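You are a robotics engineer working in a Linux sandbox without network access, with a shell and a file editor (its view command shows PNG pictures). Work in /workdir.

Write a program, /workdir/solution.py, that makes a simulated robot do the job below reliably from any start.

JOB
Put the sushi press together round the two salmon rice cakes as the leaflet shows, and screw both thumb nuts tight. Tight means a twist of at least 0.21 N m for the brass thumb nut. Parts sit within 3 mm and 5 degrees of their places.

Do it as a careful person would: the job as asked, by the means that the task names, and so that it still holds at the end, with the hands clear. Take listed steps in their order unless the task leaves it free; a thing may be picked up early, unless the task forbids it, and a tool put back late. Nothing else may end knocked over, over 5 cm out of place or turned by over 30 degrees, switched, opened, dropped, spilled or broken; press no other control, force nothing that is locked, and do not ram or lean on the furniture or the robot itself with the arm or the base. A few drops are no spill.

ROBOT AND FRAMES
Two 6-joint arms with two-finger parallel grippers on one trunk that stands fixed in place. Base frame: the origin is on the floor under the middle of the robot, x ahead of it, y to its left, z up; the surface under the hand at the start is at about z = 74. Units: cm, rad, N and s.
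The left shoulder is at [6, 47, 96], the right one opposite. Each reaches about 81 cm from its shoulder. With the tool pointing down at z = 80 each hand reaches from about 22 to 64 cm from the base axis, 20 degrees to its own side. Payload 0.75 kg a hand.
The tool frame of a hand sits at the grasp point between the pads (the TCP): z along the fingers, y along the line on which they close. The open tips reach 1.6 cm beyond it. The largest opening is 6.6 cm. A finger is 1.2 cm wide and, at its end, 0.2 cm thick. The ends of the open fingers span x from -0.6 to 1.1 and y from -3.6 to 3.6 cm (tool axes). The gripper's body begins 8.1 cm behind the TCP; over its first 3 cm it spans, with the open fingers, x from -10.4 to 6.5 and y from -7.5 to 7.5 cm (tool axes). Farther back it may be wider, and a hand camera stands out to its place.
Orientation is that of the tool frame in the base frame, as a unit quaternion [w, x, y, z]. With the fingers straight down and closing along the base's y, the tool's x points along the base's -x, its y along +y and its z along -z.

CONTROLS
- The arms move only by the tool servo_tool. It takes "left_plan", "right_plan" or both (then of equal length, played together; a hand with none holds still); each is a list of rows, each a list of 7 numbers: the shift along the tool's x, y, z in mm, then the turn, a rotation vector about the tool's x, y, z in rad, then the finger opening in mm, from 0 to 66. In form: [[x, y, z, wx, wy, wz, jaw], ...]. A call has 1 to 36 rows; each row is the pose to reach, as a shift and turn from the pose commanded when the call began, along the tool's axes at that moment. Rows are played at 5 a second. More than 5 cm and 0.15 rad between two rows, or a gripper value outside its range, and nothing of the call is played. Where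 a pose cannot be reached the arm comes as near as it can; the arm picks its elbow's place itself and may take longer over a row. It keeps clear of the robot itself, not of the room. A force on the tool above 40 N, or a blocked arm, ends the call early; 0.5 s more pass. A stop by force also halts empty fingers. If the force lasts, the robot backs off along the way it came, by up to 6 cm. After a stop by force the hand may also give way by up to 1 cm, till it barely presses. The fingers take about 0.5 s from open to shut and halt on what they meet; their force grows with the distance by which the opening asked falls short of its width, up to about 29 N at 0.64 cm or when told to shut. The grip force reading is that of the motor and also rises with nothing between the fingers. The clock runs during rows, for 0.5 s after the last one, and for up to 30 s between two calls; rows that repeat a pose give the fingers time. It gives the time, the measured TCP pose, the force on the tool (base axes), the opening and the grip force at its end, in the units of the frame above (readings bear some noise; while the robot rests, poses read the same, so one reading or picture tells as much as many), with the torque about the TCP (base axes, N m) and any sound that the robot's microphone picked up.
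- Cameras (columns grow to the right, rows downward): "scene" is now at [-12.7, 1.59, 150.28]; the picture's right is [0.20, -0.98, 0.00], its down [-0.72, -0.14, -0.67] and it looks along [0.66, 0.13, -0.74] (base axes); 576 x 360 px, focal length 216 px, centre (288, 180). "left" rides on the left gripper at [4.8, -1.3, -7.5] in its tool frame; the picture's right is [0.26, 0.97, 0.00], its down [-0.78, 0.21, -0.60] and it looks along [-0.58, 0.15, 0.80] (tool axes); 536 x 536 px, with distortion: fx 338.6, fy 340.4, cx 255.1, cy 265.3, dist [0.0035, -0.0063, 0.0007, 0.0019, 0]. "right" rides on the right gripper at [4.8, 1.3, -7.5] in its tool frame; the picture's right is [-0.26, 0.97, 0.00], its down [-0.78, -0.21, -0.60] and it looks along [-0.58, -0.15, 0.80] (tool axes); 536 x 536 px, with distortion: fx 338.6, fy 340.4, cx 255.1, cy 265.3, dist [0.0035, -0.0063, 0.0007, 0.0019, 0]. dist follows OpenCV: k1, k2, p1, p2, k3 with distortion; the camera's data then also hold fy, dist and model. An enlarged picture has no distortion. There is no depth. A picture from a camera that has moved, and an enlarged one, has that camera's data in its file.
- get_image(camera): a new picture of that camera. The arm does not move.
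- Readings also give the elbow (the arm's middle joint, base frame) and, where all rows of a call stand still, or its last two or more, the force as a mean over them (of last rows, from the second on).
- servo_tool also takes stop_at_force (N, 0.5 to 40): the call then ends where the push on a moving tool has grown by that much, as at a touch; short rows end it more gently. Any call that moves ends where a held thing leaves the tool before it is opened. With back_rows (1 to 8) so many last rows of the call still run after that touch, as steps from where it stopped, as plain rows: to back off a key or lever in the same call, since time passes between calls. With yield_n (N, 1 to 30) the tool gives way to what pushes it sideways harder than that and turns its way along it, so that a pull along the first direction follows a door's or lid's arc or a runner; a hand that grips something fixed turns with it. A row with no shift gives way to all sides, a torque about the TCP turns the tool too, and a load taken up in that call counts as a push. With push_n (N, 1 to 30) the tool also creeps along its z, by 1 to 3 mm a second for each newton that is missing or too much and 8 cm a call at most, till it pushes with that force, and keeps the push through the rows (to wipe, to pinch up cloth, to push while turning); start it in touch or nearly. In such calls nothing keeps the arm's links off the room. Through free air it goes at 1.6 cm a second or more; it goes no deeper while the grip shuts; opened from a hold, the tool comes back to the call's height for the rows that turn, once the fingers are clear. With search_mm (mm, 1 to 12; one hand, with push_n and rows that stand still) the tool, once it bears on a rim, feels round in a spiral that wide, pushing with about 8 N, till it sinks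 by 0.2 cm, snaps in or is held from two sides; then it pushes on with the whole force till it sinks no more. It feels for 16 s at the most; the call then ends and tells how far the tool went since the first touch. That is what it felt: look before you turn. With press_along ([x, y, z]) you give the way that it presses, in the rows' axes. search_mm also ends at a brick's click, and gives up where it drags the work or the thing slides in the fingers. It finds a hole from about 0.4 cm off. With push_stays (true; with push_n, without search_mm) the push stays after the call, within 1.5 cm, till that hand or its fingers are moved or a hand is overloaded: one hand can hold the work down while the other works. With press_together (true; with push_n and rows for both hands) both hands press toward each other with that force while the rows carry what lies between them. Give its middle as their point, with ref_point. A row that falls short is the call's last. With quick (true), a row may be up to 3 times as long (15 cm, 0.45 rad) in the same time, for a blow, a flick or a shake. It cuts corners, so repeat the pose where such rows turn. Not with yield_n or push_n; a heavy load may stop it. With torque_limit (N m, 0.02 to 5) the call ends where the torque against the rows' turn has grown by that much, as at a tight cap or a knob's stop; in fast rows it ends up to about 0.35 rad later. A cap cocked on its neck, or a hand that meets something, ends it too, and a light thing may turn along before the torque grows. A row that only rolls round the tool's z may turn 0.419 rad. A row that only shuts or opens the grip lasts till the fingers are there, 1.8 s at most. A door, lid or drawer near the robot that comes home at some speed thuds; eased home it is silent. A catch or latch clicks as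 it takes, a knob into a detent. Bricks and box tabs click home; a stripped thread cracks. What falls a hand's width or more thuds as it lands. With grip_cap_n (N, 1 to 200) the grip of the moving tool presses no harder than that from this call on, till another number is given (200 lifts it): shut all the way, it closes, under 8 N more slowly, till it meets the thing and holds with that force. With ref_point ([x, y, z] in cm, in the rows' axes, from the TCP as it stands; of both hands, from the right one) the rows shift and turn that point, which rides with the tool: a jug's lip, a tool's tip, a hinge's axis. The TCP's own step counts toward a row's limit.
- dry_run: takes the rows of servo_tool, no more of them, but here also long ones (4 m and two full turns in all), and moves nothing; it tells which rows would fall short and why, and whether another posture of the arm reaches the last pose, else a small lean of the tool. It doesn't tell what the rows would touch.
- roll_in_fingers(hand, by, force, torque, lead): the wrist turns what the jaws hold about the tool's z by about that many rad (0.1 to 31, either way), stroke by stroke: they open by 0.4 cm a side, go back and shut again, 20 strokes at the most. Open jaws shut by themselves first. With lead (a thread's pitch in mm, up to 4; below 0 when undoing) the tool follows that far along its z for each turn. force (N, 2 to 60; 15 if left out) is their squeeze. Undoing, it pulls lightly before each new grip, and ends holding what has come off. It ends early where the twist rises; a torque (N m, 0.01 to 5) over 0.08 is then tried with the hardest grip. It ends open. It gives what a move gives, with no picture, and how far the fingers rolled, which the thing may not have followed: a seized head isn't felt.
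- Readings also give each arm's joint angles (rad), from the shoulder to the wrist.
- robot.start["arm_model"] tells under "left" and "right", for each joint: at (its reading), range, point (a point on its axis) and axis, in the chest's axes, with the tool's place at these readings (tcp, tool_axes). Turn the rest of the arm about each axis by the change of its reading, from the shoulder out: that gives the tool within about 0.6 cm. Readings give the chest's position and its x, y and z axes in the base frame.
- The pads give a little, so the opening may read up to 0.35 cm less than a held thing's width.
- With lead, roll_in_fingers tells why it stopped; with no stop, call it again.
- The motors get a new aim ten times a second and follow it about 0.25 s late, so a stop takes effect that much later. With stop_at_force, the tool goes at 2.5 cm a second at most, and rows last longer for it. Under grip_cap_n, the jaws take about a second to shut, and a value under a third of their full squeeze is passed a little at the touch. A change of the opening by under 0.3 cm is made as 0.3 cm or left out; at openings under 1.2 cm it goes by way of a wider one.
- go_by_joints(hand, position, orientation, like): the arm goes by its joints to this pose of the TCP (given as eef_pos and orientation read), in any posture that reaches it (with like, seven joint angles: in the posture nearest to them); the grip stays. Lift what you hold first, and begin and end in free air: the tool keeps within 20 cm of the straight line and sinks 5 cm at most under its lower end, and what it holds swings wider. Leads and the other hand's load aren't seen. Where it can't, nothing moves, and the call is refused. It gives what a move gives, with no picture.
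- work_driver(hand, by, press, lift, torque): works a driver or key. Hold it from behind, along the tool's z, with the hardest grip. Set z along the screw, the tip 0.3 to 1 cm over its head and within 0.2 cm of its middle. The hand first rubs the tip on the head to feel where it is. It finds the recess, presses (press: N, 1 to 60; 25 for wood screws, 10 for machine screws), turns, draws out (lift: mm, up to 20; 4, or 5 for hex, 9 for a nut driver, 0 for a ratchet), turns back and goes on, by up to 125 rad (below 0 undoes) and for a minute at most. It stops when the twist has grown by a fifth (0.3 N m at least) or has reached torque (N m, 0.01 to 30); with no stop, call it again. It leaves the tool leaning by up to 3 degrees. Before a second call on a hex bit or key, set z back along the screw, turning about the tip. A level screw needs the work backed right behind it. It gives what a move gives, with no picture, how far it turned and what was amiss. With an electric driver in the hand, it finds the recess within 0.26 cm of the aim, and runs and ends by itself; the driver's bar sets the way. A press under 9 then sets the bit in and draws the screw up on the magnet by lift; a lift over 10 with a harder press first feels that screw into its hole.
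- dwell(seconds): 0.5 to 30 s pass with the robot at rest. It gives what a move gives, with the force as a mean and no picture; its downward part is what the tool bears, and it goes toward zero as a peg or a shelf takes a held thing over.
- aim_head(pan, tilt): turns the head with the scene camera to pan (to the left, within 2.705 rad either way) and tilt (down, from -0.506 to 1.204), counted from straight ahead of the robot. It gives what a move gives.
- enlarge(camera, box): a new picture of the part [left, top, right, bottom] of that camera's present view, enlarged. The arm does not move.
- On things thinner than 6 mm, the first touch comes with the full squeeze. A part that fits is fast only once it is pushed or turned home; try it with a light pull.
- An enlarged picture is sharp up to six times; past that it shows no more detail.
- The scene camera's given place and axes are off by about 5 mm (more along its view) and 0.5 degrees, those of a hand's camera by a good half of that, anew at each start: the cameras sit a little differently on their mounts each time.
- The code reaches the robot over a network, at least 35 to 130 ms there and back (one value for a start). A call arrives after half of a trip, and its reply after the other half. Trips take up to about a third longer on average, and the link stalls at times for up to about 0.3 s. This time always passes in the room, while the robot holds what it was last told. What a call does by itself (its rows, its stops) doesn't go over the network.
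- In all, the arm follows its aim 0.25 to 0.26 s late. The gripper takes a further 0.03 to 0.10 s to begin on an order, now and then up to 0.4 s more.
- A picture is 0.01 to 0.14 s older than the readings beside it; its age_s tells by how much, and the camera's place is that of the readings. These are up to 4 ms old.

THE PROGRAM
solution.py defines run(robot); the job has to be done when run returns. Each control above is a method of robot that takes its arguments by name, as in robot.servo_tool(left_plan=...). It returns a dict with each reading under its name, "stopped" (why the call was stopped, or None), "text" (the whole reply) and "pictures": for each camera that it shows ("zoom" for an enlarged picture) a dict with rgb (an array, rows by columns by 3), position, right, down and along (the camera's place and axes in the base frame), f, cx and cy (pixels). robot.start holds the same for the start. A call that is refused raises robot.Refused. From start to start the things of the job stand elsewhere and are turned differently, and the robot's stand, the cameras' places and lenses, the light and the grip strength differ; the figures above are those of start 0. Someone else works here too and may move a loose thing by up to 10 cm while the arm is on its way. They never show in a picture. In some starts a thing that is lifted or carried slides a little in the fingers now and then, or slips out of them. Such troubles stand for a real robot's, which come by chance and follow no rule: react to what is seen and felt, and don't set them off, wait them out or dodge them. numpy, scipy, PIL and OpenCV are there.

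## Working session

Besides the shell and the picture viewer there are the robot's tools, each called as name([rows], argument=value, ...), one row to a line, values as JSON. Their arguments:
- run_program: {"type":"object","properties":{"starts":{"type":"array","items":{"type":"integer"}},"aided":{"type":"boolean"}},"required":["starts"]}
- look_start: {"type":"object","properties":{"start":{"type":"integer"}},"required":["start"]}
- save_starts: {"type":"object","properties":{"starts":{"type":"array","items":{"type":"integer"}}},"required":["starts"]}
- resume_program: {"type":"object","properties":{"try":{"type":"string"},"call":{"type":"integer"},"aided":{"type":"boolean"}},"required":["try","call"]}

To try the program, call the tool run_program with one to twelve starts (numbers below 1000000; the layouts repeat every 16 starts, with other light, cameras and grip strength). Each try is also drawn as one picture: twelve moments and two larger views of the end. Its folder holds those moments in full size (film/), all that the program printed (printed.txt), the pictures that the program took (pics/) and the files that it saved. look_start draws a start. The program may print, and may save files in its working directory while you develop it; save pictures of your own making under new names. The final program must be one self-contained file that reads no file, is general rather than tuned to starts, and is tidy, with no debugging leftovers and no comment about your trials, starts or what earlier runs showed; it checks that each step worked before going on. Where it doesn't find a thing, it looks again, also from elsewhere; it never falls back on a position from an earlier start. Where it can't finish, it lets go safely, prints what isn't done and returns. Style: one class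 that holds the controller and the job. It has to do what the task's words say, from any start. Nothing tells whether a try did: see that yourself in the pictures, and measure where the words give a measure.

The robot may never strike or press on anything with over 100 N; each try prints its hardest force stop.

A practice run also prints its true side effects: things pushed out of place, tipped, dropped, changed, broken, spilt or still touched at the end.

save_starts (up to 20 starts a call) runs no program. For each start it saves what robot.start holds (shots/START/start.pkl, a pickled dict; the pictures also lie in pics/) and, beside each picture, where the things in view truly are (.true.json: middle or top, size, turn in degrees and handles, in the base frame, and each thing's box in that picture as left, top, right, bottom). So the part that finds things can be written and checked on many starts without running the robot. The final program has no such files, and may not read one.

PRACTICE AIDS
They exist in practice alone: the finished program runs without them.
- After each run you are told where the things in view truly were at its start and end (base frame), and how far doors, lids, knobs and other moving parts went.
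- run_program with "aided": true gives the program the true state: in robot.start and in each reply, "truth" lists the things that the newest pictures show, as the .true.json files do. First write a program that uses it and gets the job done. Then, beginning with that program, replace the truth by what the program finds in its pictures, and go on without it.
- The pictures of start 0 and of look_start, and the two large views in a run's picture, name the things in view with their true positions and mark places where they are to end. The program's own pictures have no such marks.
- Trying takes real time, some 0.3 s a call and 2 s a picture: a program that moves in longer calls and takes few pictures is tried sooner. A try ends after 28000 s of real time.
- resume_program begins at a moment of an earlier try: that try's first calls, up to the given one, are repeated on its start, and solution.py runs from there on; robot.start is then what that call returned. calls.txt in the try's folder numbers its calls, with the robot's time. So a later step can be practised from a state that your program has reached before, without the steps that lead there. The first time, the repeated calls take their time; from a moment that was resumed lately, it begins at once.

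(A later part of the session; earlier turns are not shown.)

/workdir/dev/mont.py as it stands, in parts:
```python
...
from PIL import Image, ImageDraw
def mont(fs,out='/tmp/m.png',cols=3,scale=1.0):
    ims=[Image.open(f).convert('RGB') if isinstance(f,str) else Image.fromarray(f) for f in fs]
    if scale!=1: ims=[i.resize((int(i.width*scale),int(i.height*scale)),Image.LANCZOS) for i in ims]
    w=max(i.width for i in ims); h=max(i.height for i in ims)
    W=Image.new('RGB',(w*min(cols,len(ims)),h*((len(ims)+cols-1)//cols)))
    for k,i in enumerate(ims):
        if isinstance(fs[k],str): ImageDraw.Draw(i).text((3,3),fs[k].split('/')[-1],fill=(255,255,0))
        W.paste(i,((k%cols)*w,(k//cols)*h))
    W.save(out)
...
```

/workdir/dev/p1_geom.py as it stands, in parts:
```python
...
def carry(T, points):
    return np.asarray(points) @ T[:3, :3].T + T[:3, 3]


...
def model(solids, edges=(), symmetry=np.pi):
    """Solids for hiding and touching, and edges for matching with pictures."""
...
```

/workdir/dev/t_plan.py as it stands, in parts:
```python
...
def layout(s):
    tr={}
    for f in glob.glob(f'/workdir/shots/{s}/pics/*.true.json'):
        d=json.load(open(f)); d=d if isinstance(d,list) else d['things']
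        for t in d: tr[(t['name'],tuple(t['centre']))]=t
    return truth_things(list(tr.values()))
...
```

```bash
cd /workdir/dev; cat p5_plan.py devjob.py t_plan.py dbg.py
```

```text
from p4_arm import *  # DEV
# ---------------------------------------------------------------- planning

PAD = np.array([0.37, 0, 1.25])
LOOK_BACK = 9.0


def new_seat(name, x, y, z, yaw, entry):
    """Where a part belongs on the base, and how far above that it first meets something."""
    return Record(name=name, local=pose((x, y, z), turn(Z * yaw)), entry=entry)


BOARD_TOP = GROOVE_FLOOR + LONG_HEIGHT
SEATS = ([new_seat("long board", 0, y, GROOVE_FLOOR, 0, BASE_TOP - GROOVE_FLOOR) for y in (GROOVE_Y, -GROOVE_Y)]
         + [new_seat("cake", x, 0, BASE_TOP, 0, BOARD_TOP - BASE_TOP) for x in (-LEAF_X, LEAF_X)]
         + [new_seat("short board", x, 0, BASE_TOP, np.pi / 2, BOARD_TOP - BASE_TOP) for x in (0, SLOT_X, -SLOT_X)]
         + [new_seat("block", x, 0, BASE_TOP + CAKE_HEIGHT, 0, BOARD_TOP - BASE_TOP - CAKE_HEIGHT) for x in (-LEAF_X, LEAF_X)]
         + [new_seat("bar", 0, 0, POST_SHOULDER, 0, STUD_TOP - POST_SHOULDER)]
         + [new_seat("nut", x, 0, POST_SHOULDER + BAR_HEIGHT, 0, STUD_TOP - POST_SHOULDER - BAR_HEIGHT) for x in (POST_X, -POST_X)])


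def tool_pose(point, heading, tilt=0.0, pad=PAD):
    """The tool with its pads at the point, closing across the heading and leaning back from it by tilt."""
    R = turn(Z * heading) @ turn(-Y * tilt) @ np.diag([-1.0, 1, -1])
    return pose(point - R @ pad, R)


def new_grips(width, spots, headings, tilts, tilt_cost=1.0, pad=PAD):
    """Ways to hold a thing, in its own frame. A spot is (along the heading, height, cost)."""
    return [Record(T=tool_pose(np.array([along * np.cos(heading), along * np.sin(heading), height]), heading, tilt, pad),
                   width=width, cost=cost + tilt_cost * (tilt / 0.45) ** 2)
            for along, height, cost in spots for heading in headings for tilt in tilts]


def headings(count):
    return np.arange(count) * 2 * np.pi / count


TILTS = np.arange(-0.3, 0.8, 0.1)
GRIPS = {
    "long board": new_grips(BOARD_THICKNESS, [(0, 1.85, 0), (-2.2, 3.1, 0.6), (2.2, 3.1, 0.8)], headings(2), TILTS),
    "short board": new_grips(BOARD_THICKNESS, [(0, 3.2, 0), (-1.4, 3.2, 0.6), (-2.8, 3.2, 2)], headings(2), TILTS),
    "cake": new_grips(CAKE_SIDE, [(0, 1.7, 0), (0.5, 1.9, 0.5)], headings(4), TILTS),
    "block": new_grips(2 * KNOB_RADIUS, [(0, 2.3, 0)], headings(12), TILTS[3:]),
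    "bar": new_grips(BAR_WIDTH, [(0, 0.8, 0), (-1.5, 0.8, 1)], headings(2), TILTS),
    "nut": new_grips(2 * NUT_RADIUS, [(0, 0.9, 0)], headings(24), np.arange(0, 0.95, 0.1), 0.5),
}
TURNING_GRIPS = new_grips(2 * NUT_RADIUS, [(0, 0.65, 0)], headings(24), [0.0], pad=PAD * Z)
POST_GRIPS = new_grips(2 * POST_RADIUS, [(0, 5.5, 0)], headings(24), np.arange(0.4, 0.85, 0.1), 0.3)


def grips_for(seat):
    return TURNING_GRIPS if seat.name == "nut" else GRIPS[seat.name]


def grip_strains(arm, grips, poses, headroom):
    """For each pose of a thing (rows) and each grip on it (columns), the cost to the arm."""
    return strain(arm, np.asarray(poses)[:, None] @ np.array([grip.T for grip in grips]), headroom)


def grip_costs(grips):
    return np.array([grip.cost for grip in grips])


def open_width(grip):
    return min(grip.width + 1.8, FULL_OPENING)


def gripper_bulk(opening):
    return bulk(gripper_things(np.eye(4), opening))


def tightness(gap, wanted):
    """A cost for passing closer than wanted; infinite for touching."""
    return np.inf if gap < 0.1 else 4 * max(0, 1 - gap / wanted) ** 2


def best_way(arms, thing, goals, extra, grips, others, headroom, drop=0.0):
    """The cheapest arm, grip and goal for moving a thing, or None. extra is a cost for each goal."""
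    costs = np.array([grip_strains(arm, grips, [thing.T], 3.0) + grip_strains(arm, grips, goals, headroom)
                      + grip_costs(grips) + np.reshape(extra, (-1, 1)) for arm in arms])
    fixed, best, taking = bulk(others), None, {}
    opened, eased = gripper_bulk(open_width(grips[0])), gripper_bulk(grips[0].width + 0.5)
    for index in np.argsort(costs, axis=None)[:400]:
        a, g, k = np.unravel_index(index, costs.shape)
        cost = costs[a, g, k]
        if cost >= (best.cost if best else np.inf):
            break
        if k not in taking:
            T = thing.T @ grips[k].T
            taking[k] = tightness(min(gap_between(opened, T @ pose(-Z * back), fixed, 1.0, False) for back in (0, 2, 4)), 1.0)
            taking[k] += tightness(carry(T, opened.points)[:, 2].min() - TABLE_Z, 0.3)
        cost += taking[k]
        if cost < (best.cost if best else np.inf):
            cost += tightness(gap_between(eased, shifted(goals[g] @ grips[k].T, Z * drop), fixed, 0.7, False), 0.7)
        if cost < (best.cost if best else np.inf):
            best = Record(cost=cost, arm=arms[a], grip=grips[k], goal=goals[g], thing=thing)
    return best


def free_spots(name, others, room, yaws):
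    """Upright poses on the table that leave room round a thing."""
    fixed, body = bulk(others), bulk([new_thing(name, np.eye(4))])
    spots = [flat_pose(x, y, yaw) for x in np.arange(28, 60, 4.0) for y in np.arange(-48, 57, 4.0) for yaw in yaws]
    return [T for T in spots if carry(T, body.points)[:, 0].min() > TABLE_FRONT + 3
            and gap_between(body, T, fixed, room, False) >= room]


def onward_costs(arms, grips, spots, goals, headroom):
    """For each spot, the least cost of taking a thing from there to one of the goals."""
    return np.min([(grip_strains(arm, grips, spots, 3.0) + grip_strains(arm, grips, goals, headroom).min(axis=0)
                    + grip_costs(grips)).min(axis=1) for arm in arms], axis=0)


def station_costs(arms, stations):
    """How hard the whole job is with the base at each of these poses."""
    total = 0
    for seat in SEATS:
        grips = grips_for(seat)
        costs = [(grip_strains(arm, grips, stations @ seat.local, seat.entry + 2) + grip_costs(grips)).min(axis=1) for arm in arms]
        left_handed = "board" in seat.name
        if seat.name not in ("nut", "bar"):
            costs[left_handed] = costs[left_handed] + 4
        total = total + np.minimum(np.min(costs, axis=0), 50)
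    return total


def slide_to(start, station, body, fixed):
    """Poses along which the base can slide to the station, or None."""
    whole, least = difference(station, start), min(1.2, gap_between(body, start, fixed, 2, False) - 0.3)
    if gap_between(body, station, fixed, 2, False) < 1.8:
        return None
    for across, swing in ((0.5, 0.5), (0, 0), (1, 1), (1, 0), (0, 1)):
        path = line_of_poses([start, nudged(start, whole * [0.5, across, 0, 0, 0, swing]), station], 1.0, 0.05)
        if all(gap_between(body, T, fixed, 2, False) >= least for T in path):
            return path
    return None


def best_slide(arms, base, others):
    """The slide to the station where both hands reach the press best, and its cost."""
    yaw = wrap(yaw_of(base.T) + np.pi / 2, np.pi)
    stations = np.array([flat_pose(x, y, yaw_of(base.T) - yaw + lean) for x in np.arange(31, 50, 2.0)
                         for y in np.arange(-4, 14, 1.5) for lean in (-0.5, -0.25, 0, 0.25, 0.5)])
    costs = station_costs(arms, stations) + 0.15 * np.linalg.norm(stations[:, :2, 3] - base.T[:2, 3], axis=1)
    body, fixed = bulk([new_thing("base", np.eye(4))]), bulk(others)
    for i in np.argsort(costs):
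        if carry(stations[i], body.points)[:, 0].min() > TABLE_FRONT + 2:
            path = slide_to(base.T, stations[i], body, fixed)
            if path:
                return path, costs[i]
    return None, np.inf


def route(arm, start, end, mover, fixed, margin=2.2):
    """Waypoints for the tool: up, across at the lowest height that is clear, and down."""
    middle = nudged(start, difference(end, start) / 2)
    neutral = tool_pose(middle[:3, 3], np.arctan2(*(middle[:3, 3] - arm.shoulder)[1::-1]), 0.2, np.zeros(3))
    lowest, best = max(start[2, 3], end[2, 3]), (-np.inf, None)
    for level in np.arange(lowest, max(lowest + 1, 104), 2.0):
        up, down = (within_reach(arm, shifted(T, Z * (level - T[2, 3]))) for T in (start, end))
        for via in (middle, neutral):
            across = [up, within_reach(arm, shifted(via, Z * (level - via[2, 3]))), down]
            poses = [up] + line_of_poses(across, 2.0)
            if np.isinf(strain(arm, np.array(poses[1:-1] or [down]))).any():
                continue
            gap = min(gap_between(mover, T, fixed, margin) for T in poses)
            if gap > best[0]:
                best = gap, across
            break
        if best[0] >= margin:
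            break
    if best[0] < 0.3:
        raise RuntimeError(f"the {arm.name} hand has no clear way")
    return [start, *best[1], end]


def watching_poses(arm, target):
    """Tool poses from which the arm's camera sees the target above its fingers."""
    sight = unit([-0.22, 0, 0.975])
    for azimuth, tilt in product(np.radians([30, 50, 70, 90, 110]), (0.5, 0.7, 0.9)):
        yield tool_pose(target, arm.side * -azimuth, tilt, arm.mount[:3, 3] + 33 * sight)
"""development wrapper: logs calls, fits and notes"""
import sys,os,time,traceback,pickle,copy
sys.path.insert(0,'/workdir/dev')
import p6_job, p3_find, dbg
from p6_job import *
np.set_printoptions(linewidth=200,precision=2,suppress=True)
class Dev(SushiPressJob):
    def __init__(s,robot):
        s.f=open('notes.txt','w'); s.n=0; s.t0=time.time(); s.rt=0; s.fits=0; s.steps=[]; s.tc=0; s.truth=None; os.makedirs('ov',exist_ok=True)
        def fit_(views,subjects,things,freedoms,*a):
            m=p3_find.fit(views,subjects,things,freedoms,*a); s.last_fit=(views,m,freedoms); return m
        p6_job.fit=fit_
        super().__init__(robot)
    def note(s,*a):
        print(f'[{s.n} t={s.rt:.0f} w={time.time()-s.t0:.0f}/{s.tc:.0f}]',*[round(float(x),3) if isinstance(x,(float,np.floating)) else x for x in a],file=s.f,flush=True)
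    def call(s,control,**k):
        t=time.time(); r=super().call(control,**k); s.tc+=time.time()-t; s.n+=1; s.rt=r.get('time',s.rt)
        if r.get('truth'): s.truth=r['truth']
        if r.get('stopped') or control in('roll_in_fingers',) or 'sound' in r['text'] or 'heard' in r['text']: s.note('TEXT',control,[l for l in r['text'].split('\n') if not l.startswith(('left_','right_','chest','head','time'))])
        return r
    def follow(s,arms,paths,wound=False):
        before=[tool_of(a) for a in arms]
        super().follow(arms,paths,wound)
        for a,p,b in zip(arms,paths,before):
            s.steps.append((s.n,a.name,len(p),wound,difference(p[-1],b),difference(tool_of(a),p[-1]),a.q.copy(),a.q-joints_for(a,a.command,a.q)[0],a.wrench))
            if s.verbose: s.note('   mv',a.name,len(p),'want',difference(p[-1],b)[:3],'err',difference(tool_of(a),p[-1])[:3],np.degrees(difference(tool_of(a),p[-1])[3:]).round(1),'F',a.wrench[:3])
    verbose=True
    def overlay(s,tag):
        views,m,fr=s.last_fit
        dbg.mont([dbg.overlay(v,None,m) for v in views],out=f'ov/{s.n:04d}_{tag}.jpg',cols=min(len(views),3) if len(views)!=4 else 2)
    def look(s,arm,part=None,*a,**k):
        super().look(arm,part,*a,**k); s.overlay('look')
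        fr=s.last_fit[2]; f=lambda x:(x.total[:3],np.degrees(x.total[3:]).round(1))
        s.note('look',arm.name,'hand',*f(fr[0]),*(('part',*f(fr[-1]),round(part.support,2),int(part.seen)) if part is not None else ()),
               *(('obs',*f(fr[1])) if k.get('helpers') else ()),' '.join(f'{t.name[:2]}{t.support:.1f}' for t in s.things if t.seen>10 and t.support<0.75))
    def survey(s):
        super().survey(); s.overlay('survey')
        s.note('survey',len(s.things),' '.join(f'{t.name[:2]}{t.support:.2f}' for t in s.things),p3_find.DEBUG if s.things and len(p3_find.DEBUG)<8 else ''); p3_find.DEBUG.clear()
        s.save_state()
    def save_state(s):
        th=[(t.name,t.T,None if t.seat is None else [x is t.seat for x in SEATS].index(True)) for t in s.things]
        arms=[{k:v for k,v in vars(a).items() if k!='load'} for a in s.arms]
        pickle.dump((th,arms,s.head,s.robot.start['pictures']),open(f'state_{s.n}.pkl','wb'))
    def load_state(s,path):
        th,arms,s.head,pics=pickle.load(open(path,'rb')); s.things=[]
        for n,T,k in th:
            t=new_thing(n,T); t.seat=None if k is None else SEATS[k]; s.things.append(t)
        for a,d in zip(s.arms,arms): vars(a).update(d)
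        s.robot.start['pictures']=pics
    def set_jaw(s,arm,o,**k):
        super().set_jaw(arm,o,**k)
        if o==0: s.note('grip',arm.name,arm.width)
for name in 'take put_down fit_part draw_base_near screw_down line_up lower'.split():
    def wrap_(name=name):
        orig=getattr(SushiPressJob,name)
        def f(s,*a,**k):
            s.note('>>',name,*[getattr(x,'name',x if isinstance(x,float) else '') for x in a]); return orig(s,*a,**k)
        setattr(Dev,name,f)
    wrap_()
def run(robot,script=None):
    j=Dev(robot)
    try: (script or Dev.run)(j)
    except BaseException as e:
        j.note('EXC',traceback.format_exc()); print('EXC',repr(e))
    finally:
        j.note('end'); pickle.dump(j.steps,open('steps.pkl','wb'))
from dbg import *
from p6_job import *
import json,glob,time,sys
def layout(s):
    tr={}
    for f in glob.glob(f'/workdir/shots/{s}/pics/*.true.json'):
        d=json.load(open(f)); d=d if isinstance(d,list) else d['things']
        for t in d: tr[(t['name'],tuple(t['centre']))]=t
    return truth_things(list(tr.values()))
class P(SushiPressJob):
    def note(s,*a): pass
    def put_down(s,w):
        print(f'  relay {w.thing.name} {w.arm.name[0]} c={w.cost:.1f} tilt={np.degrees(np.arccos(-w.grip.T[2,2])):.0f} to',w.goal[:2,3],round(np.degrees(yaw_of(w.goal))),end=';'); w.thing.T=w.goal
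    def fit_part(s,w,seat):
        print(f' {seat.name[:3]} {w.arm.name[0]} {w.cost:.1f}/{np.degrees(np.arccos(-w.grip.T[2,2])):.0f}',end=';'); w.thing.T=w.goal; w.thing.seat=seat
for s in map(int,sys.argv[1:]):
    t0=time.time()
    j=P(Record(start=pickle.load(open(f'/workdir/shots/{s}/start.pkl','rb')))); j.things=layout(s)
    base=j.base; bar=next(t for t in j.things if t.name=='bar')
    path,c=best_slide(j.arms,base,without(j.things,base,bar)); print('\n',s,'station',path[-1][:2,3],round(np.degrees(yaw_of(path[-1]))),round(c,1),round(time.time()-t0,1))
    swept=[new_thing("base", T) for T in path[::3] + path[-1:]]
    j.put_down(j.way_to_table(bar, like_poses(bar.model, path[-1] @ SEATS[-3].local), GRIPS["bar"], 5.0, swept)); base.T=path[-1]
    try:
      for seat in SEATS:
        for _ in range(3):
            if not any(t.seat is seat for t in j.things): j.fill(seat)
    except RuntimeError as e: print('FAIL',e)
    print(' time',round(time.time()-t0,1))
import os
os.environ.setdefault('OMP_NUM_THREADS','1')
from p2_see import *
import pickle
from mont import mont
np.set_printoptions(linewidth=200,precision=2,suppress=True)
NAMES={'sushi press base':'base','long slotted board':'long board','short slotted board':'short board','salmon rice cake':'cake','pressing block':'block','clamp bar':'bar','brass thumb nut':'nut','blue oblong platter':'platter','leaflet':'leaflet'}
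def truth_things(tr):
    return [new_thing(NAMES[t['name']],flat_pose(*t['centre'][:2],np.radians(t['yaw']),t['foot_top_z'][0])) for t in tr if t['name'] in NAMES and t['tilt']<3]
def overlay(view,things=None,matches=None,s=1.0):
    im=cv2.resize(view.rgb.clip(0,255).astype(np.uint8),None,fx=s,fy=s,interpolation=cv2.INTER_CUBIC)
    def dot_(p,c,r=1):
        q=(p+0.5)*s-0.5; cv2.circle(im,(int(round(q[0]*8)),int(round(q[1]*8))),int(r*6),c,-1,cv2.LINE_AA,3)
    if matches is None:
        for p in visible_edges(view,things,things,4).pixel: dot_(p,(0,255,255))
    else:
        for m in matches:
            if m.view is view:
                px=m.found-m.miss[:,None]*m.normal
                for p,w,e,n in zip(px,m.weight,m.miss,m.noise): dot_(p,(0,255,0) if w>0 and abs(e)<0.7*n else (255,0,0) if w>0 else (0,100,255))
    return im
PAL=np.array([[128,128,128],[255,220,130],[150,60,20],[0,200,0],[255,100,100],[0,0,255],[200,200,0],[0,0,0],[255,255,255]],np.uint8)
def labels(view):
    o=view.odds[:9].copy(); o[GREY]-=o[PAPER]
    return (PAL[o.argmax(0)]*(o.max(0)>0.3)[...,None]+np.uint8([255,0,255])*(o.max(0)<=0.3)[...,None]).astype(np.uint8)
def cam_of(pic): return Record(T=camera_pose(pic))
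def load(run): return pickle.load(open(f'/workdir/runs/{run}/log.pkl','rb'))
def read_pose(r,h): return pose(r[h+'_eef_pos'],Rotation.from_quat(np.roll(r[h+'_orientation'],-1)).as_matrix())
```

```bash
cd /workdir/dev; cat p6_job.py
```

```text
from p5_plan import *  # DEV
# ---------------------------------------------------------------- the job

SURVEY_AREAS = [(22, 84, -45, 58), (22, 80, 8, 58), (24, 72, -18, 28), (22, 80, -42, -2)]
CAKE_GRIP, FULL_GRIP = 3.5, 200
THREAD_PITCH, NUT_TORQUE = 1.25, 0.3
EARLY_RELEASE = {"short board": 0.6}


class SushiPressJob:
    def __init__(self, robot):
        self.robot = robot
        self.arms = [new_arm(robot.start, hand) for hand in HANDS]
        self.head = Record(T=None, white=None)
        self.things = []
        self.take_readings(robot.start)

    # ------------------------------------------------------------ moving

    def call(self, control, **arguments):
        reply = getattr(self.robot, control)(**arguments)
        if "left_eef_pos" in reply:
            self.take_readings(reply)
        return reply

    def take_readings(self, reply):
        for arm in self.arms:
            before = forward(arm, arm.q)[0]
            T = pose_in(reply, arm.name)
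            arm.q = joints_for(arm, T, np.array(reply[arm.name + "_joint angles"])[JOINTS])[0]
            arm.width = reply[arm.name + "_width"]
            arm.wrench = np.r_[reply[arm.name + "_ft_force"], reply[arm.name + "_ft_torque"]]
            step = difference(T, before)
            travel = np.sqrt(length(step[:3]) + 15 * length(step[3:]))
            add_doubt(arm, 0.03 * travel, 0.001 * travel)
            if arm.load is not None:
                arm.load.T = tool_of(arm) @ arm.hold

    @staticmethod
    def recover_command(arm):
        """Works out the commanded pose from the motors' torque, after a call that left it unknown."""
        J = forward(arm, arm.q)[1] * np.array([0.01] * 3 + [1] * 3)[:, None]
        middle = friction_band(arm, arm.q)[0]
        arm.command = forward(arm, arm.q - 0.8 * middle - J.T @ arm.wrench / JOINT_STIFFNESS * [1, 1, 1, 0, 0, 0])[0]

    @staticmethod
    def commands_for(arm, path, wound):
        """Poses to command so that the tool, which trails by its joints' friction, follows the path."""
        q = arm.q
        lag = q - joints_for(arm, arm.command, q)[0]
        commands = []
        for T in path:
            middle, half = friction_band(arm, q)
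            if not wound:
                lag = np.clip(lag, middle - half - 0.002, middle + half + 0.002)
            aim, miss = readings_for(arm, T, q)
            if miss > 1.5:
                raise RuntimeError(f"the {arm.name} hand cannot reach")
            edge = middle - np.sign(aim - q) * half
            wanted = np.where(aim > q, np.minimum(lag, edge), np.maximum(lag, edge))
            lag, q = lag + np.clip(np.abs(aim - q) / 0.002, 0, 1) * (wanted - lag), aim
            commands.append(forward(arm, q - lag)[0])
        return commands

    def send(self, arms, commands, **options):
        """Plays lists of commanded poses, one list an arm and all of one length."""
        rows, previous = [], [arm.command for arm in arms]
        for poses in zip(*commands):
            steps = [difference(T, before) for T, before in zip(poses, previous)]
            count = 1 + int(max(max(length(step[:3]) / 4.5, length(step[3:]) / 0.14) for step in steps))
            rows += [[nudged(T, step * (i + 1) / count) for T, step in zip(previous, steps)] for i in range(count)]
            previous = poses
        for first in range(0, len(rows), 36):
            plans = {}
            for i, arm in enumerate(arms):
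                relative = [inverse(arm.command) @ row[i] for row in rows[first:first + 36]]
                plans[arm.name + "_plan"] = [[*map(float, 10 * T[:3, 3]), *map(float, rotvec_of(T)), 10.0 * arm.jaw]
                                             for T in relative]
            reply = self.call("servo_tool", **plans, **options)
            for arm, T in zip(arms, rows[first:first + 36][-1]):
                arm.command = T
            if reply["stopped"]:
                for arm in arms:
                    self.recover_command(arm)
                raise RuntimeError(reply["stopped"])

    def follow(self, arms, paths, wound=False):
        count = max(map(len, paths))
        self.send(arms, [self.commands_for(arm, path + path[-1:] * (count - len(path)), wound) for arm, path in zip(arms, paths)])

    def move(self, arm, *waypoints, step=2.0):
        self.follow([arm], [line_of_poses([tool_of(arm), *waypoints], step) + [waypoints[-1]]])

    def settle(self, arm, T, tolerance=0.06, slack=0.0):
        """Corrects the tool until it reads within tolerance of T. Its height may be off by slack more."""
        for _ in range(7):
            now = tool_of(arm)
            aim = shifted(T, Z * np.clip(now[2, 3] - T[2, 3], -slack, slack))
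            off = difference(aim, now)
            if max(length(off[:3]), 8 * length(off[3:])) < tolerance:
                return True
            self.follow([arm], [line_of_poses([now, aim], 1.0)], wound=True)
        return False

    def set_jaw(self, arm, opening, **options):
        arm.jaw = min(opening, FULL_OPENING)
        self.send([arm], [[arm.command] * 4], **options)

    def other(self, arm):
        return without(self.arms, arm)[0]

    def moving_bulk(self, arm):
        load = [] if arm.load is None else [new_thing(arm.load.name, arm.hold)]
        return bulk(gripper_things(np.eye(4), arm.width if load else max(arm.width, arm.jaw)) + load)

    def travel(self, arm, T, margin=2.2):
        fixed = bulk(without(self.things, arm.load) + arm_things(self.other(arm)))
        waypoints = route(arm, tool_of(arm), T, self.moving_bulk(arm), fixed, margin)
        self.move(arm, *waypoints[1:], step=3.0 if arm.load is None else 2.0)

    def park(self, arm):
        home = tool_pose(np.array([26, 52 * arm.side, 101]), 0)
        if length(difference(home, tool_of(arm))[:3]) > 5:
            self.travel(arm, home)
            self.set_jaw(arm, FULL_OPENING)

    def lower(self, arm, T, step=0.3, patience=3):
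        """Goes down to T in small corrected steps, and gives the height that is left where something stops it."""
        stalls = 0
        while stalls < patience:
            left = tool_of(arm)[2, 3] - T[2, 3]
            if left < 0.08:
                break
            self.follow([arm], [[shifted(T, Z * max(0, left - step))]], wound=True)
            progress = left - tool_of(arm)[2, 3] + T[2, 3]
            stalls = stalls + 1 if progress < 0.3 * min(step, left) else 0
        return tool_of(arm)[2, 3] - T[2, 3]

    # ------------------------------------------------------------ looking

    def picture(self, owner, camera, things, target=None):
        """A view from the head or an arm; with target points, enlarged round them."""
        name = getattr(owner, "name", "scene")
        if target is None:
            picture = self.call("get_image", camera=name)["pictures"][name]
        else:
            lens = new_view(self.robot.start["pictures"][name], camera)
            pixels = project(lens, target)[0]
            half = np.maximum(np.ptp(pixels, axis=0) / 2, lens.size / 12)
            middle = np.clip((pixels.min(axis=0) + pixels.max(axis=0)) / 2, lens.size / 12, lens.size * 11 / 12)
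            box = np.r_[np.maximum(middle - half, 0), np.minimum(middle + half, lens.size)]
            picture = self.call("enlarge", camera=name, box=[int(value) for value in box])["pictures"]["zoom"]
        view = new_view(picture, camera)
        owner.white = table_white(view, things, owner.white)
        view.odds = colour_odds(view.rgb, owner.white)
        return view

    def calibrate_mount(self, arm):
        """Finds where the hand's camera truly sits, from the fingertips in its picture."""
        arm.white = None
        T = tool_of(arm)
        camera, fingers = Record(T=T @ arm.mount), arm_things(arm)[:2]
        view = self.picture(arm, camera, fingers)
        free = freedom([camera], camera.T[:3, 3], covariance_of([0.2, 0.2, 0.45, 0.005, 0.005, 0.005], camera.T[:3, :3]))
        align_coarsely([view], fingers, fingers, free)
        fit([view], fingers, fingers, [free], (12, 8, 5, 4))
        if min(finger.support for finger in fingers) > 0.6:
            arm.mount = inverse(T) @ camera.T

    @property
    def base(self):
        return next(thing for thing in self.things if thing.name == "base")

    def riders(self):
        return [thing for thing in self.things if thing.seat is not None]

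    def loose(self):
        return [thing for thing in self.things if thing.seat is None and thing.name != "base"]

    def table_freedoms(self, subjects, shift, swing):
        groups = [[thing] + (self.riders() if thing.name == "base" else []) for thing in subjects if thing.seat is None]
        return [freedom(group, middle_of(group[0]), on_table(shift, swing)) for group in groups]

    def survey(self):
        """Finds all things with the head camera, the hands out of its way."""
        for arm in self.arms:
            self.park(arm)
        views = [self.picture(self.head, self.head, self.things, np.array(list(product(area[:2], area[2:], (TABLE_Z, 82)))))
                 for area in SURVEY_AREAS]
        first = not self.things
        if not first:
            fit(views, self.things, self.things, self.table_freedoms(self.things, 0.5, 0.05))
            self.things = [thing for thing in self.things if thing.support > 0.6 or thing.seat is not None]
        for name, count in WANTED.items():
            missing = count - sum(thing.name == name for thing in self.things)
            levels = [TABLE_Z + 0.8] if name == "cake" else [TABLE_Z]
            self.things += find(name, [resting_pose(MODELS[name], np.eye(3), level) for level in levels], views, self.things, missing)
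        if first:
            head = freedom([self.head], self.head.T[:3, 3], covariance_of([0.6] * 3 + [0.009] * 3))
            fit(views, self.things, self.things, [head] + self.table_freedoms(self.things, 1.0, 0.1), (5, 3, 3))

    def look(self, arm, part=None, spread=None, helpers=False):
        """Fits the arm's error and the things near to what its camera sees; with helpers, the other cameras too.

        part may be off by spread: along the tool's axes if it is held, else along the world's.
        """
        arms = [arm, self.other(arm)] if helpers else [arm]
        hands = {a.name: arm_things(a) for a in self.arms}
        everything = self.things + hands["left"] + hands["right"]
        target = None if part is None else middle_of(part) + (part.model.reach + 3) * np.r_[np.eye(3), -np.eye(3)]
        views, hand_freedoms = [], []
        for a in arms:
            camera = Record(T=tool_of(a) @ a.mount)
            views.append(self.picture(a, camera, everything, None if a is arm else target))
            hand_freedoms.append(hand_freedom(a, [camera] + hands[a.name] + [a.load] * (a.load is not None)))
        subjects = [thing for thing in self.things if thing.trusted and length(middle_of(thing) - tool_of(arm)[:3, 3]) < 35]
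        standing = without(subjects, part)
        for view, free in zip(views, hand_freedoms):
            if np.trace(free.covariance[:3, :3]) > 0.15 ** 2:
                align_coarsely([view], standing, everything, free)
        if helpers:
            views.append(self.picture(self.head, self.head, everything, target))
        freedoms = hand_freedoms + self.table_freedoms(standing, 0.15, 0.015)
        if part is not None:
            held = part is arm.load
            fit(views, standing, everything, freedoms, (9, 5))
            free = freedom([part], carry(tool_of(arm), PAD) if held else middle_of(part),
                           covariance_of(spread, tool_of(arm)[:3, :3] if held else np.eye(3)))
            if max(spread[:3]) > 0.15:
                align_coarsely(views, [part], everything, free)
            freedoms.append(free)
        fit(views, subjects, everything, freedoms)
        for a, free in zip(arms, hand_freedoms):
            learn_from(a, free)
        if arm.load is not None:
            arm.hold = inverse(tool_of(arm)) @ arm.load.T

    def watch_from_aside(self, arm, part):
        """Brings the arm to where its camera sees most of the part."""
        worker = arm_things(self.other(arm))
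        fixed, mover, best = bulk(self.things + worker), gripper_bulk(FULL_OPENING), (-np.inf, None)
        for T in watching_poses(arm, middle_of(part) - Z):
            if gap_between(mover, T, fixed, 4) >= 4:
                lens = new_view(self.robot.start["pictures"][arm.name], Record(T=T @ arm.mount))
                shown = visible_edges(lens, [part], self.things + worker, 1.0).outline.sum()
                best = max(best, (np.log(1 + shown) - 0.1 * strain(arm, T), T), key=lambda entry: entry[0])
        if best[1] is None:
            raise RuntimeError("no place to watch from")
        self.travel(arm, best[1], 3.5)

    # ------------------------------------------------------------ handling

    def approach(self, arm, thing, grip):
        """Brings the open fingers before the thing, looking at it twice on the way."""
        self.travel(arm, within_reach(arm, thing.T @ grip @ pose((1.5, 0, -LOOK_BACK))))
        for back in (4.0, None):
            self.look(arm)
            if thing.support < 0.55 or thing.seen < 10:
                raise RuntimeError(f"the {thing.name} is not where it was")
            if back:
                self.move(arm, thing.T @ grip @ pose(-Z * back))

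    def take(self, arm, thing, grip):
        self.approach(arm, thing, grip.T)
        T = thing.T @ grip.T
        self.set_jaw(arm, open_width(grip))
        self.move(arm, T @ pose(-Z * 2), T @ pose(-Z * 0.5), step=1.0)
        self.settle(arm, T @ pose(-Z * 0.5), 0.15, 0.3)
        if self.lower(arm, T) > 0.35:
            raise RuntimeError(f"the fingers met something above the {thing.name}")
        self.settle(arm, T, 0.1, 0.1)
        hold = inverse(tool_of(arm)) @ thing.T
        self.set_jaw(arm, 0, grip_cap_n=CAKE_GRIP if thing.name == "cake" else FULL_GRIP)
        self.set_jaw(arm, 0)
        if not grip.width - 0.5 < arm.width < grip.width + 0.3:
            raise RuntimeError(f"the grip on the {thing.name} failed")
        arm.load, arm.hold = thing, pose(hold[:3, 3] * [1, 0, 1], hold[:3, :3])
        self.move(arm, shifted(tool_of(arm), Z * 1.5), step=1.0)

    def aim_for(self, arm, goal, height=0.0):
        """The tool's pose that has the held part this high above the goal."""
        return shifted(nearest_like(arm.load.model, goal, arm.load.T) @ inverse(arm.hold), Z * height)

    def let_go(self, arm):
        arm.load = None
        self.set_jaw(arm, arm.width + 0.8)
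        self.move(arm, within_reach(arm, tool_of(arm) @ pose(-Z * 0.1)), step=1.0)

    def back_off(self, arm, height=4.0):
        self.move(arm, within_reach(arm, shifted(tool_of(arm), Z * height)), step=1.0)

    def put_down(self, way):
        """Moves a thing to a free spot on the table."""
        arm, thing = way.arm, way.thing
        self.take(arm, thing, way.grip)
        self.travel(arm, shifted(way.goal @ inverse(arm.hold), Z * 2.5))
        self.look(arm, thing, [0.3, 0.1, 0.3, 0.03, 0.08, 0.03])
        self.lower(arm, self.aim_for(arm, way.goal, -0.6), 0.4, 2)
        self.let_go(arm)
        thing.T = flat_pose(*thing.T[:2, 3], yaw_of(thing.T))
        self.back_off(arm)

    def goal_of(self, seat):
        return self.base.T @ seat.local

    def line_up(self, arm, seat, height):
        """Brings the held part over its seat by what the cameras see."""
        for _ in range(4):
            self.settle(arm, self.aim_for(arm, self.goal_of(seat), height), 0.05, 0.2)
            self.look(arm, arm.load, [0.1, 0.05, 0.1, 0.01, 0.02, 0.01], helpers=True)
            if arm.load.support < 0.5:
                raise RuntimeError(f"the {seat.name} is not in the fingers as it was")
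            off = difference(self.aim_for(arm, self.goal_of(seat), height), tool_of(arm))
            if length(off[:2]) < 0.1 and abs(off[2]) < 0.35 and length(off[3:]) < 0.015:
                return

    def fit_part(self, way, seat):
        arm, part = way.arm, way.thing
        self.take(arm, part, way.grip)
        self.travel(arm, shifted(way.goal @ inverse(arm.hold), Z * (seat.entry + 2.5)))
        self.watch_from_aside(self.other(arm), part)
        self.look(arm, part, [0.4, 0.1, 0.4, 0.04, 0.12, 0.06], helpers=True)
        self.line_up(arm, seat, seat.entry + 0.6)
        if seat.name == "nut":
            return self.screw_down(arm, seat)
        if seat.name in ("cake", "short board"):
            self.lower(arm, self.aim_for(arm, self.goal_of(seat), seat.entry - 0.5))
            self.line_up(arm, seat, seat.entry - 0.5)
        left = self.lower(arm, self.aim_for(arm, self.goal_of(seat), EARLY_RELEASE.get(seat.name, 0)))
        self.look(arm, part, [0.1, 0.05, 0.1, 0.02, 0.03, 0.01], helpers=True)
        self.note("left", left)  # DEV
        self.let_go(arm)
        self.back_off(arm)
        self.set_jaw(arm, FULL_OPENING)
        part.T = nearest_like(part.model, self.goal_of(seat), part.T)
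        self.look(arm, part, [0.2, 0.2, 0.3, 0.03, 0.03, 0.03], helpers=True)
        self.note("seated", difference(part.T, nearest_like(part.model, self.goal_of(seat), part.T)), part.support)  # DEV
        if part.support < 0.5 or mismatch(part.model, part.T, self.goal_of(seat)) > 0.3:
            raise RuntimeError(f"the {seat.name} did not go home")
        part.seat = seat

    def screw_down(self, arm, seat):
        raise KeyboardInterrupt

    # ------------------------------------------------------------ steps

    def way_to_table(self, thing, goals, grips, headroom, keep_clear=()):
        """The best way to a free spot from which the thing can then go to one of the goals."""
        others = without(self.things, thing)
        yaws = np.arange(0, np.pi if thing.model.symmetry else 0.1, np.pi / 4)
        spots = free_spots(thing.name, others + list(keep_clear), 4.0, yaws)
        onward = onward_costs(self.arms, grips, spots, goals, headroom)
        onward += 0.03 * np.array([length(T[:3, 3] - thing.T[:3, 3]) for T in spots])
        ends = [(T, onward[i]) for i in np.argsort(onward)[:150] for T in like_poses(thing.model, spots[i])]
        return best_way(self.arms, thing, *zip(*ends), GRIPS[thing.name], others, 3.0)

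    def draw_base_near(self):
        """Slides the base by its posts to where both hands reach over it, the bar first moved out of its way."""
        base = self.base
        bar = next(thing for thing in self.things if thing.name == "bar")
        path, _ = best_slide(self.arms, base, without(self.things, base, bar))
        swept = [new_thing("base", T) for T in path[::3] + path[-1:]]
        if gap_between(bulk([bar]), np.eye(4), bulk(swept), 2, False) < 1.5:
            self.put_down(self.way_to_table(bar, like_poses(bar.model, path[-1] @ SEATS[-3].local), GRIPS["bar"], 5.0, swept))
            return False
        holds = []
        for arm in self.arms:
            post = max((pose(X * x) for x in (POST_X, -POST_X)), key=lambda T: arm.side * (base.T @ T)[1, 3])
            costs = grip_strains(arm, POST_GRIPS, [T @ post for T in path], 1.0).max(axis=0) + grip_costs(POST_GRIPS)
            fixed, opened = bulk(self.things), gripper_bulk(4.0)
            for k in np.argsort(costs)[:30]:
                costs[k] += tightness(gap_between(opened, base.T @ post @ POST_GRIPS[k].T, fixed, 1.0), 1.0) - 100
            holds.append(post @ POST_GRIPS[int(np.argmin(costs))].T)
            self.approach(arm, base, holds[-1])
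            self.set_jaw(arm, 4.0)
        for arm, hold in zip(self.arms, holds):
            self.move(arm, base.T @ hold, step=1.0)
            self.settle(arm, base.T @ hold, 0.15, 0.3)
            self.set_jaw(arm, 0, grip_cap_n=FULL_GRIP)
            if abs(arm.width - 2 * POST_RADIUS) > 0.5:
                raise RuntimeError("the grip on a post failed")
        self.follow(self.arms, [[T @ hold for T in path] for hold in holds])
        for _ in range(2):
            self.follow(self.arms, [[path[-1] @ hold] for hold in holds], wound=True)
        base.T = path[-1]
        for arm in self.arms:
            self.set_jaw(arm, 4.0)
            self.move(arm, tool_of(arm) @ pose(-Z * 7), step=1.5)
        return True

    def fill(self, seat):
        goals, grips = like_poses(MODELS[seat.name], self.goal_of(seat)), grips_for(seat)
        parts = [thing for thing in self.loose() if thing.name == seat.name]
        ways = [best_way(self.arms, part, goals, np.zeros(len(goals)), grips, without(self.things, part), seat.entry + 2.5,
                         EARLY_RELEASE.get(seat.name, 0)) for part in parts]
        way = min(filter(None, ways), key=lambda way: way.cost, default=None)
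        self.note("way", seat.name, way and (way.arm.name, way.cost, way.grip.cost))  # DEV
        if way is not None and way.cost < 12:
            return self.fit_part(way, seat)
        relays = [self.way_to_table(part, goals, grips, seat.entry + 2.5) for part in parts]
        relay = min(filter(None, relays), key=lambda way: way.cost, default=None)
        self.note("relay", relay and (relay.arm.name, relay.cost, relay.goal[:3, 3]))  # DEV
        if way is not None and (relay is None or way.cost < relay.cost + 3):
            return self.fit_part(way, seat)
        if relay is None:
            raise RuntimeError(f"no way to fit the {seat.name}")
        self.put_down(relay)

    def prepare(self):
        for arm in self.arms:
            home = tool_pose(np.array([26, 52 * arm.side, 101]), 0)
            self.call("go_by_joints", hand=arm.name, position=home[:3, 3].tolist(),
                      orientation=np.roll(Rotation.from_matrix(home[:3, :3]).as_quat(), 1).tolist())
            arm.command = home
        self.call("aim_head", pan=0.08, tilt=0.86)
        self.head.T = camera_pose(self.call("get_image", camera="scene")["pictures"]["scene"])
        for arm in self.arms:
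            self.calibrate_mount(arm)

    def run(self):
        self.prepare()
        self.survey()
        while not self.draw_base_near():
            self.survey()
        for seat in SEATS:
            while not any(thing.seat is seat for thing in self.things):
                self.survey()
                self.fill(seat)


def run(robot):
    SushiPressJob(robot).run()
```

View /workdir/start0/pics/000_scene.png

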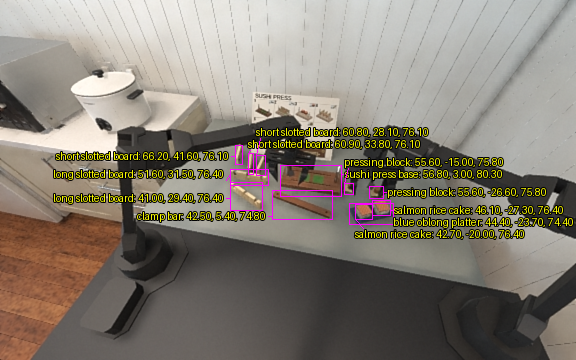

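```bash
cd /workdir/dev; export OMP_NUM_THREADS=1 OPENBLAS_NUM_THREADS=1; cat > t_map.py <<'EOF'
from t_plan import layout
from p6_job import *
import sys
ims=[]
for s in range(16):
    im=np.full((400,560,3),255,np.uint8)
    P=lambda p:np.int32(np.c_[(60-p[:,1])*5,(95-p[:,0])*5])
    for x in range(20,90,10): cv2.line(im,(0,(95-x)*5),(560,(95-x)*5),(220,220,220),1)
    for y in range(-50,60,10): cv2.line(im,((60-y)*5,0),((60-y)*5,400),(220,220,220) if y else (150,150,150),1)
    col={'base':(150,60,20),'bar':(200,90,30),'cake':(255,100,100),'platter':(0,0,200),'block':(200,160,60),'nut':(180,180,0),'long board':(230,190,100),'short board':(230,190,100),'leaflet':(128,128,128)}
    for t in sorted(layout(s),key=lambda t:t.name=='cake'):
        cv2.fillConvexPoly(im,cv2.convexHull(P(carry(t.T,t.model.skin))),col[t.name])
    cv2.putText(im,str(s),(10,30),0,1,(0,0,0),2); cv2.rectangle(im,(0,0),(559,399),(0,0,0),1)
    ims.append(cv2.resize(im,None,fx=0.75,fy=0.75,interpolation=cv2.INTER_AREA))
cv2.imwrite('/tmp/m.png',np.vstack([np.hstack(ims[i:i+4]) for i in range(0,16,4)])[...,::-1])
EOF
sed -i 's/^for s in map(int,sys.argv\[1:\]):/for s in map(int,sys.argv[1:] if __name__=="__main__" else []):/' t_plan.py; python3 t_map.py
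```

```text
(no output)
```

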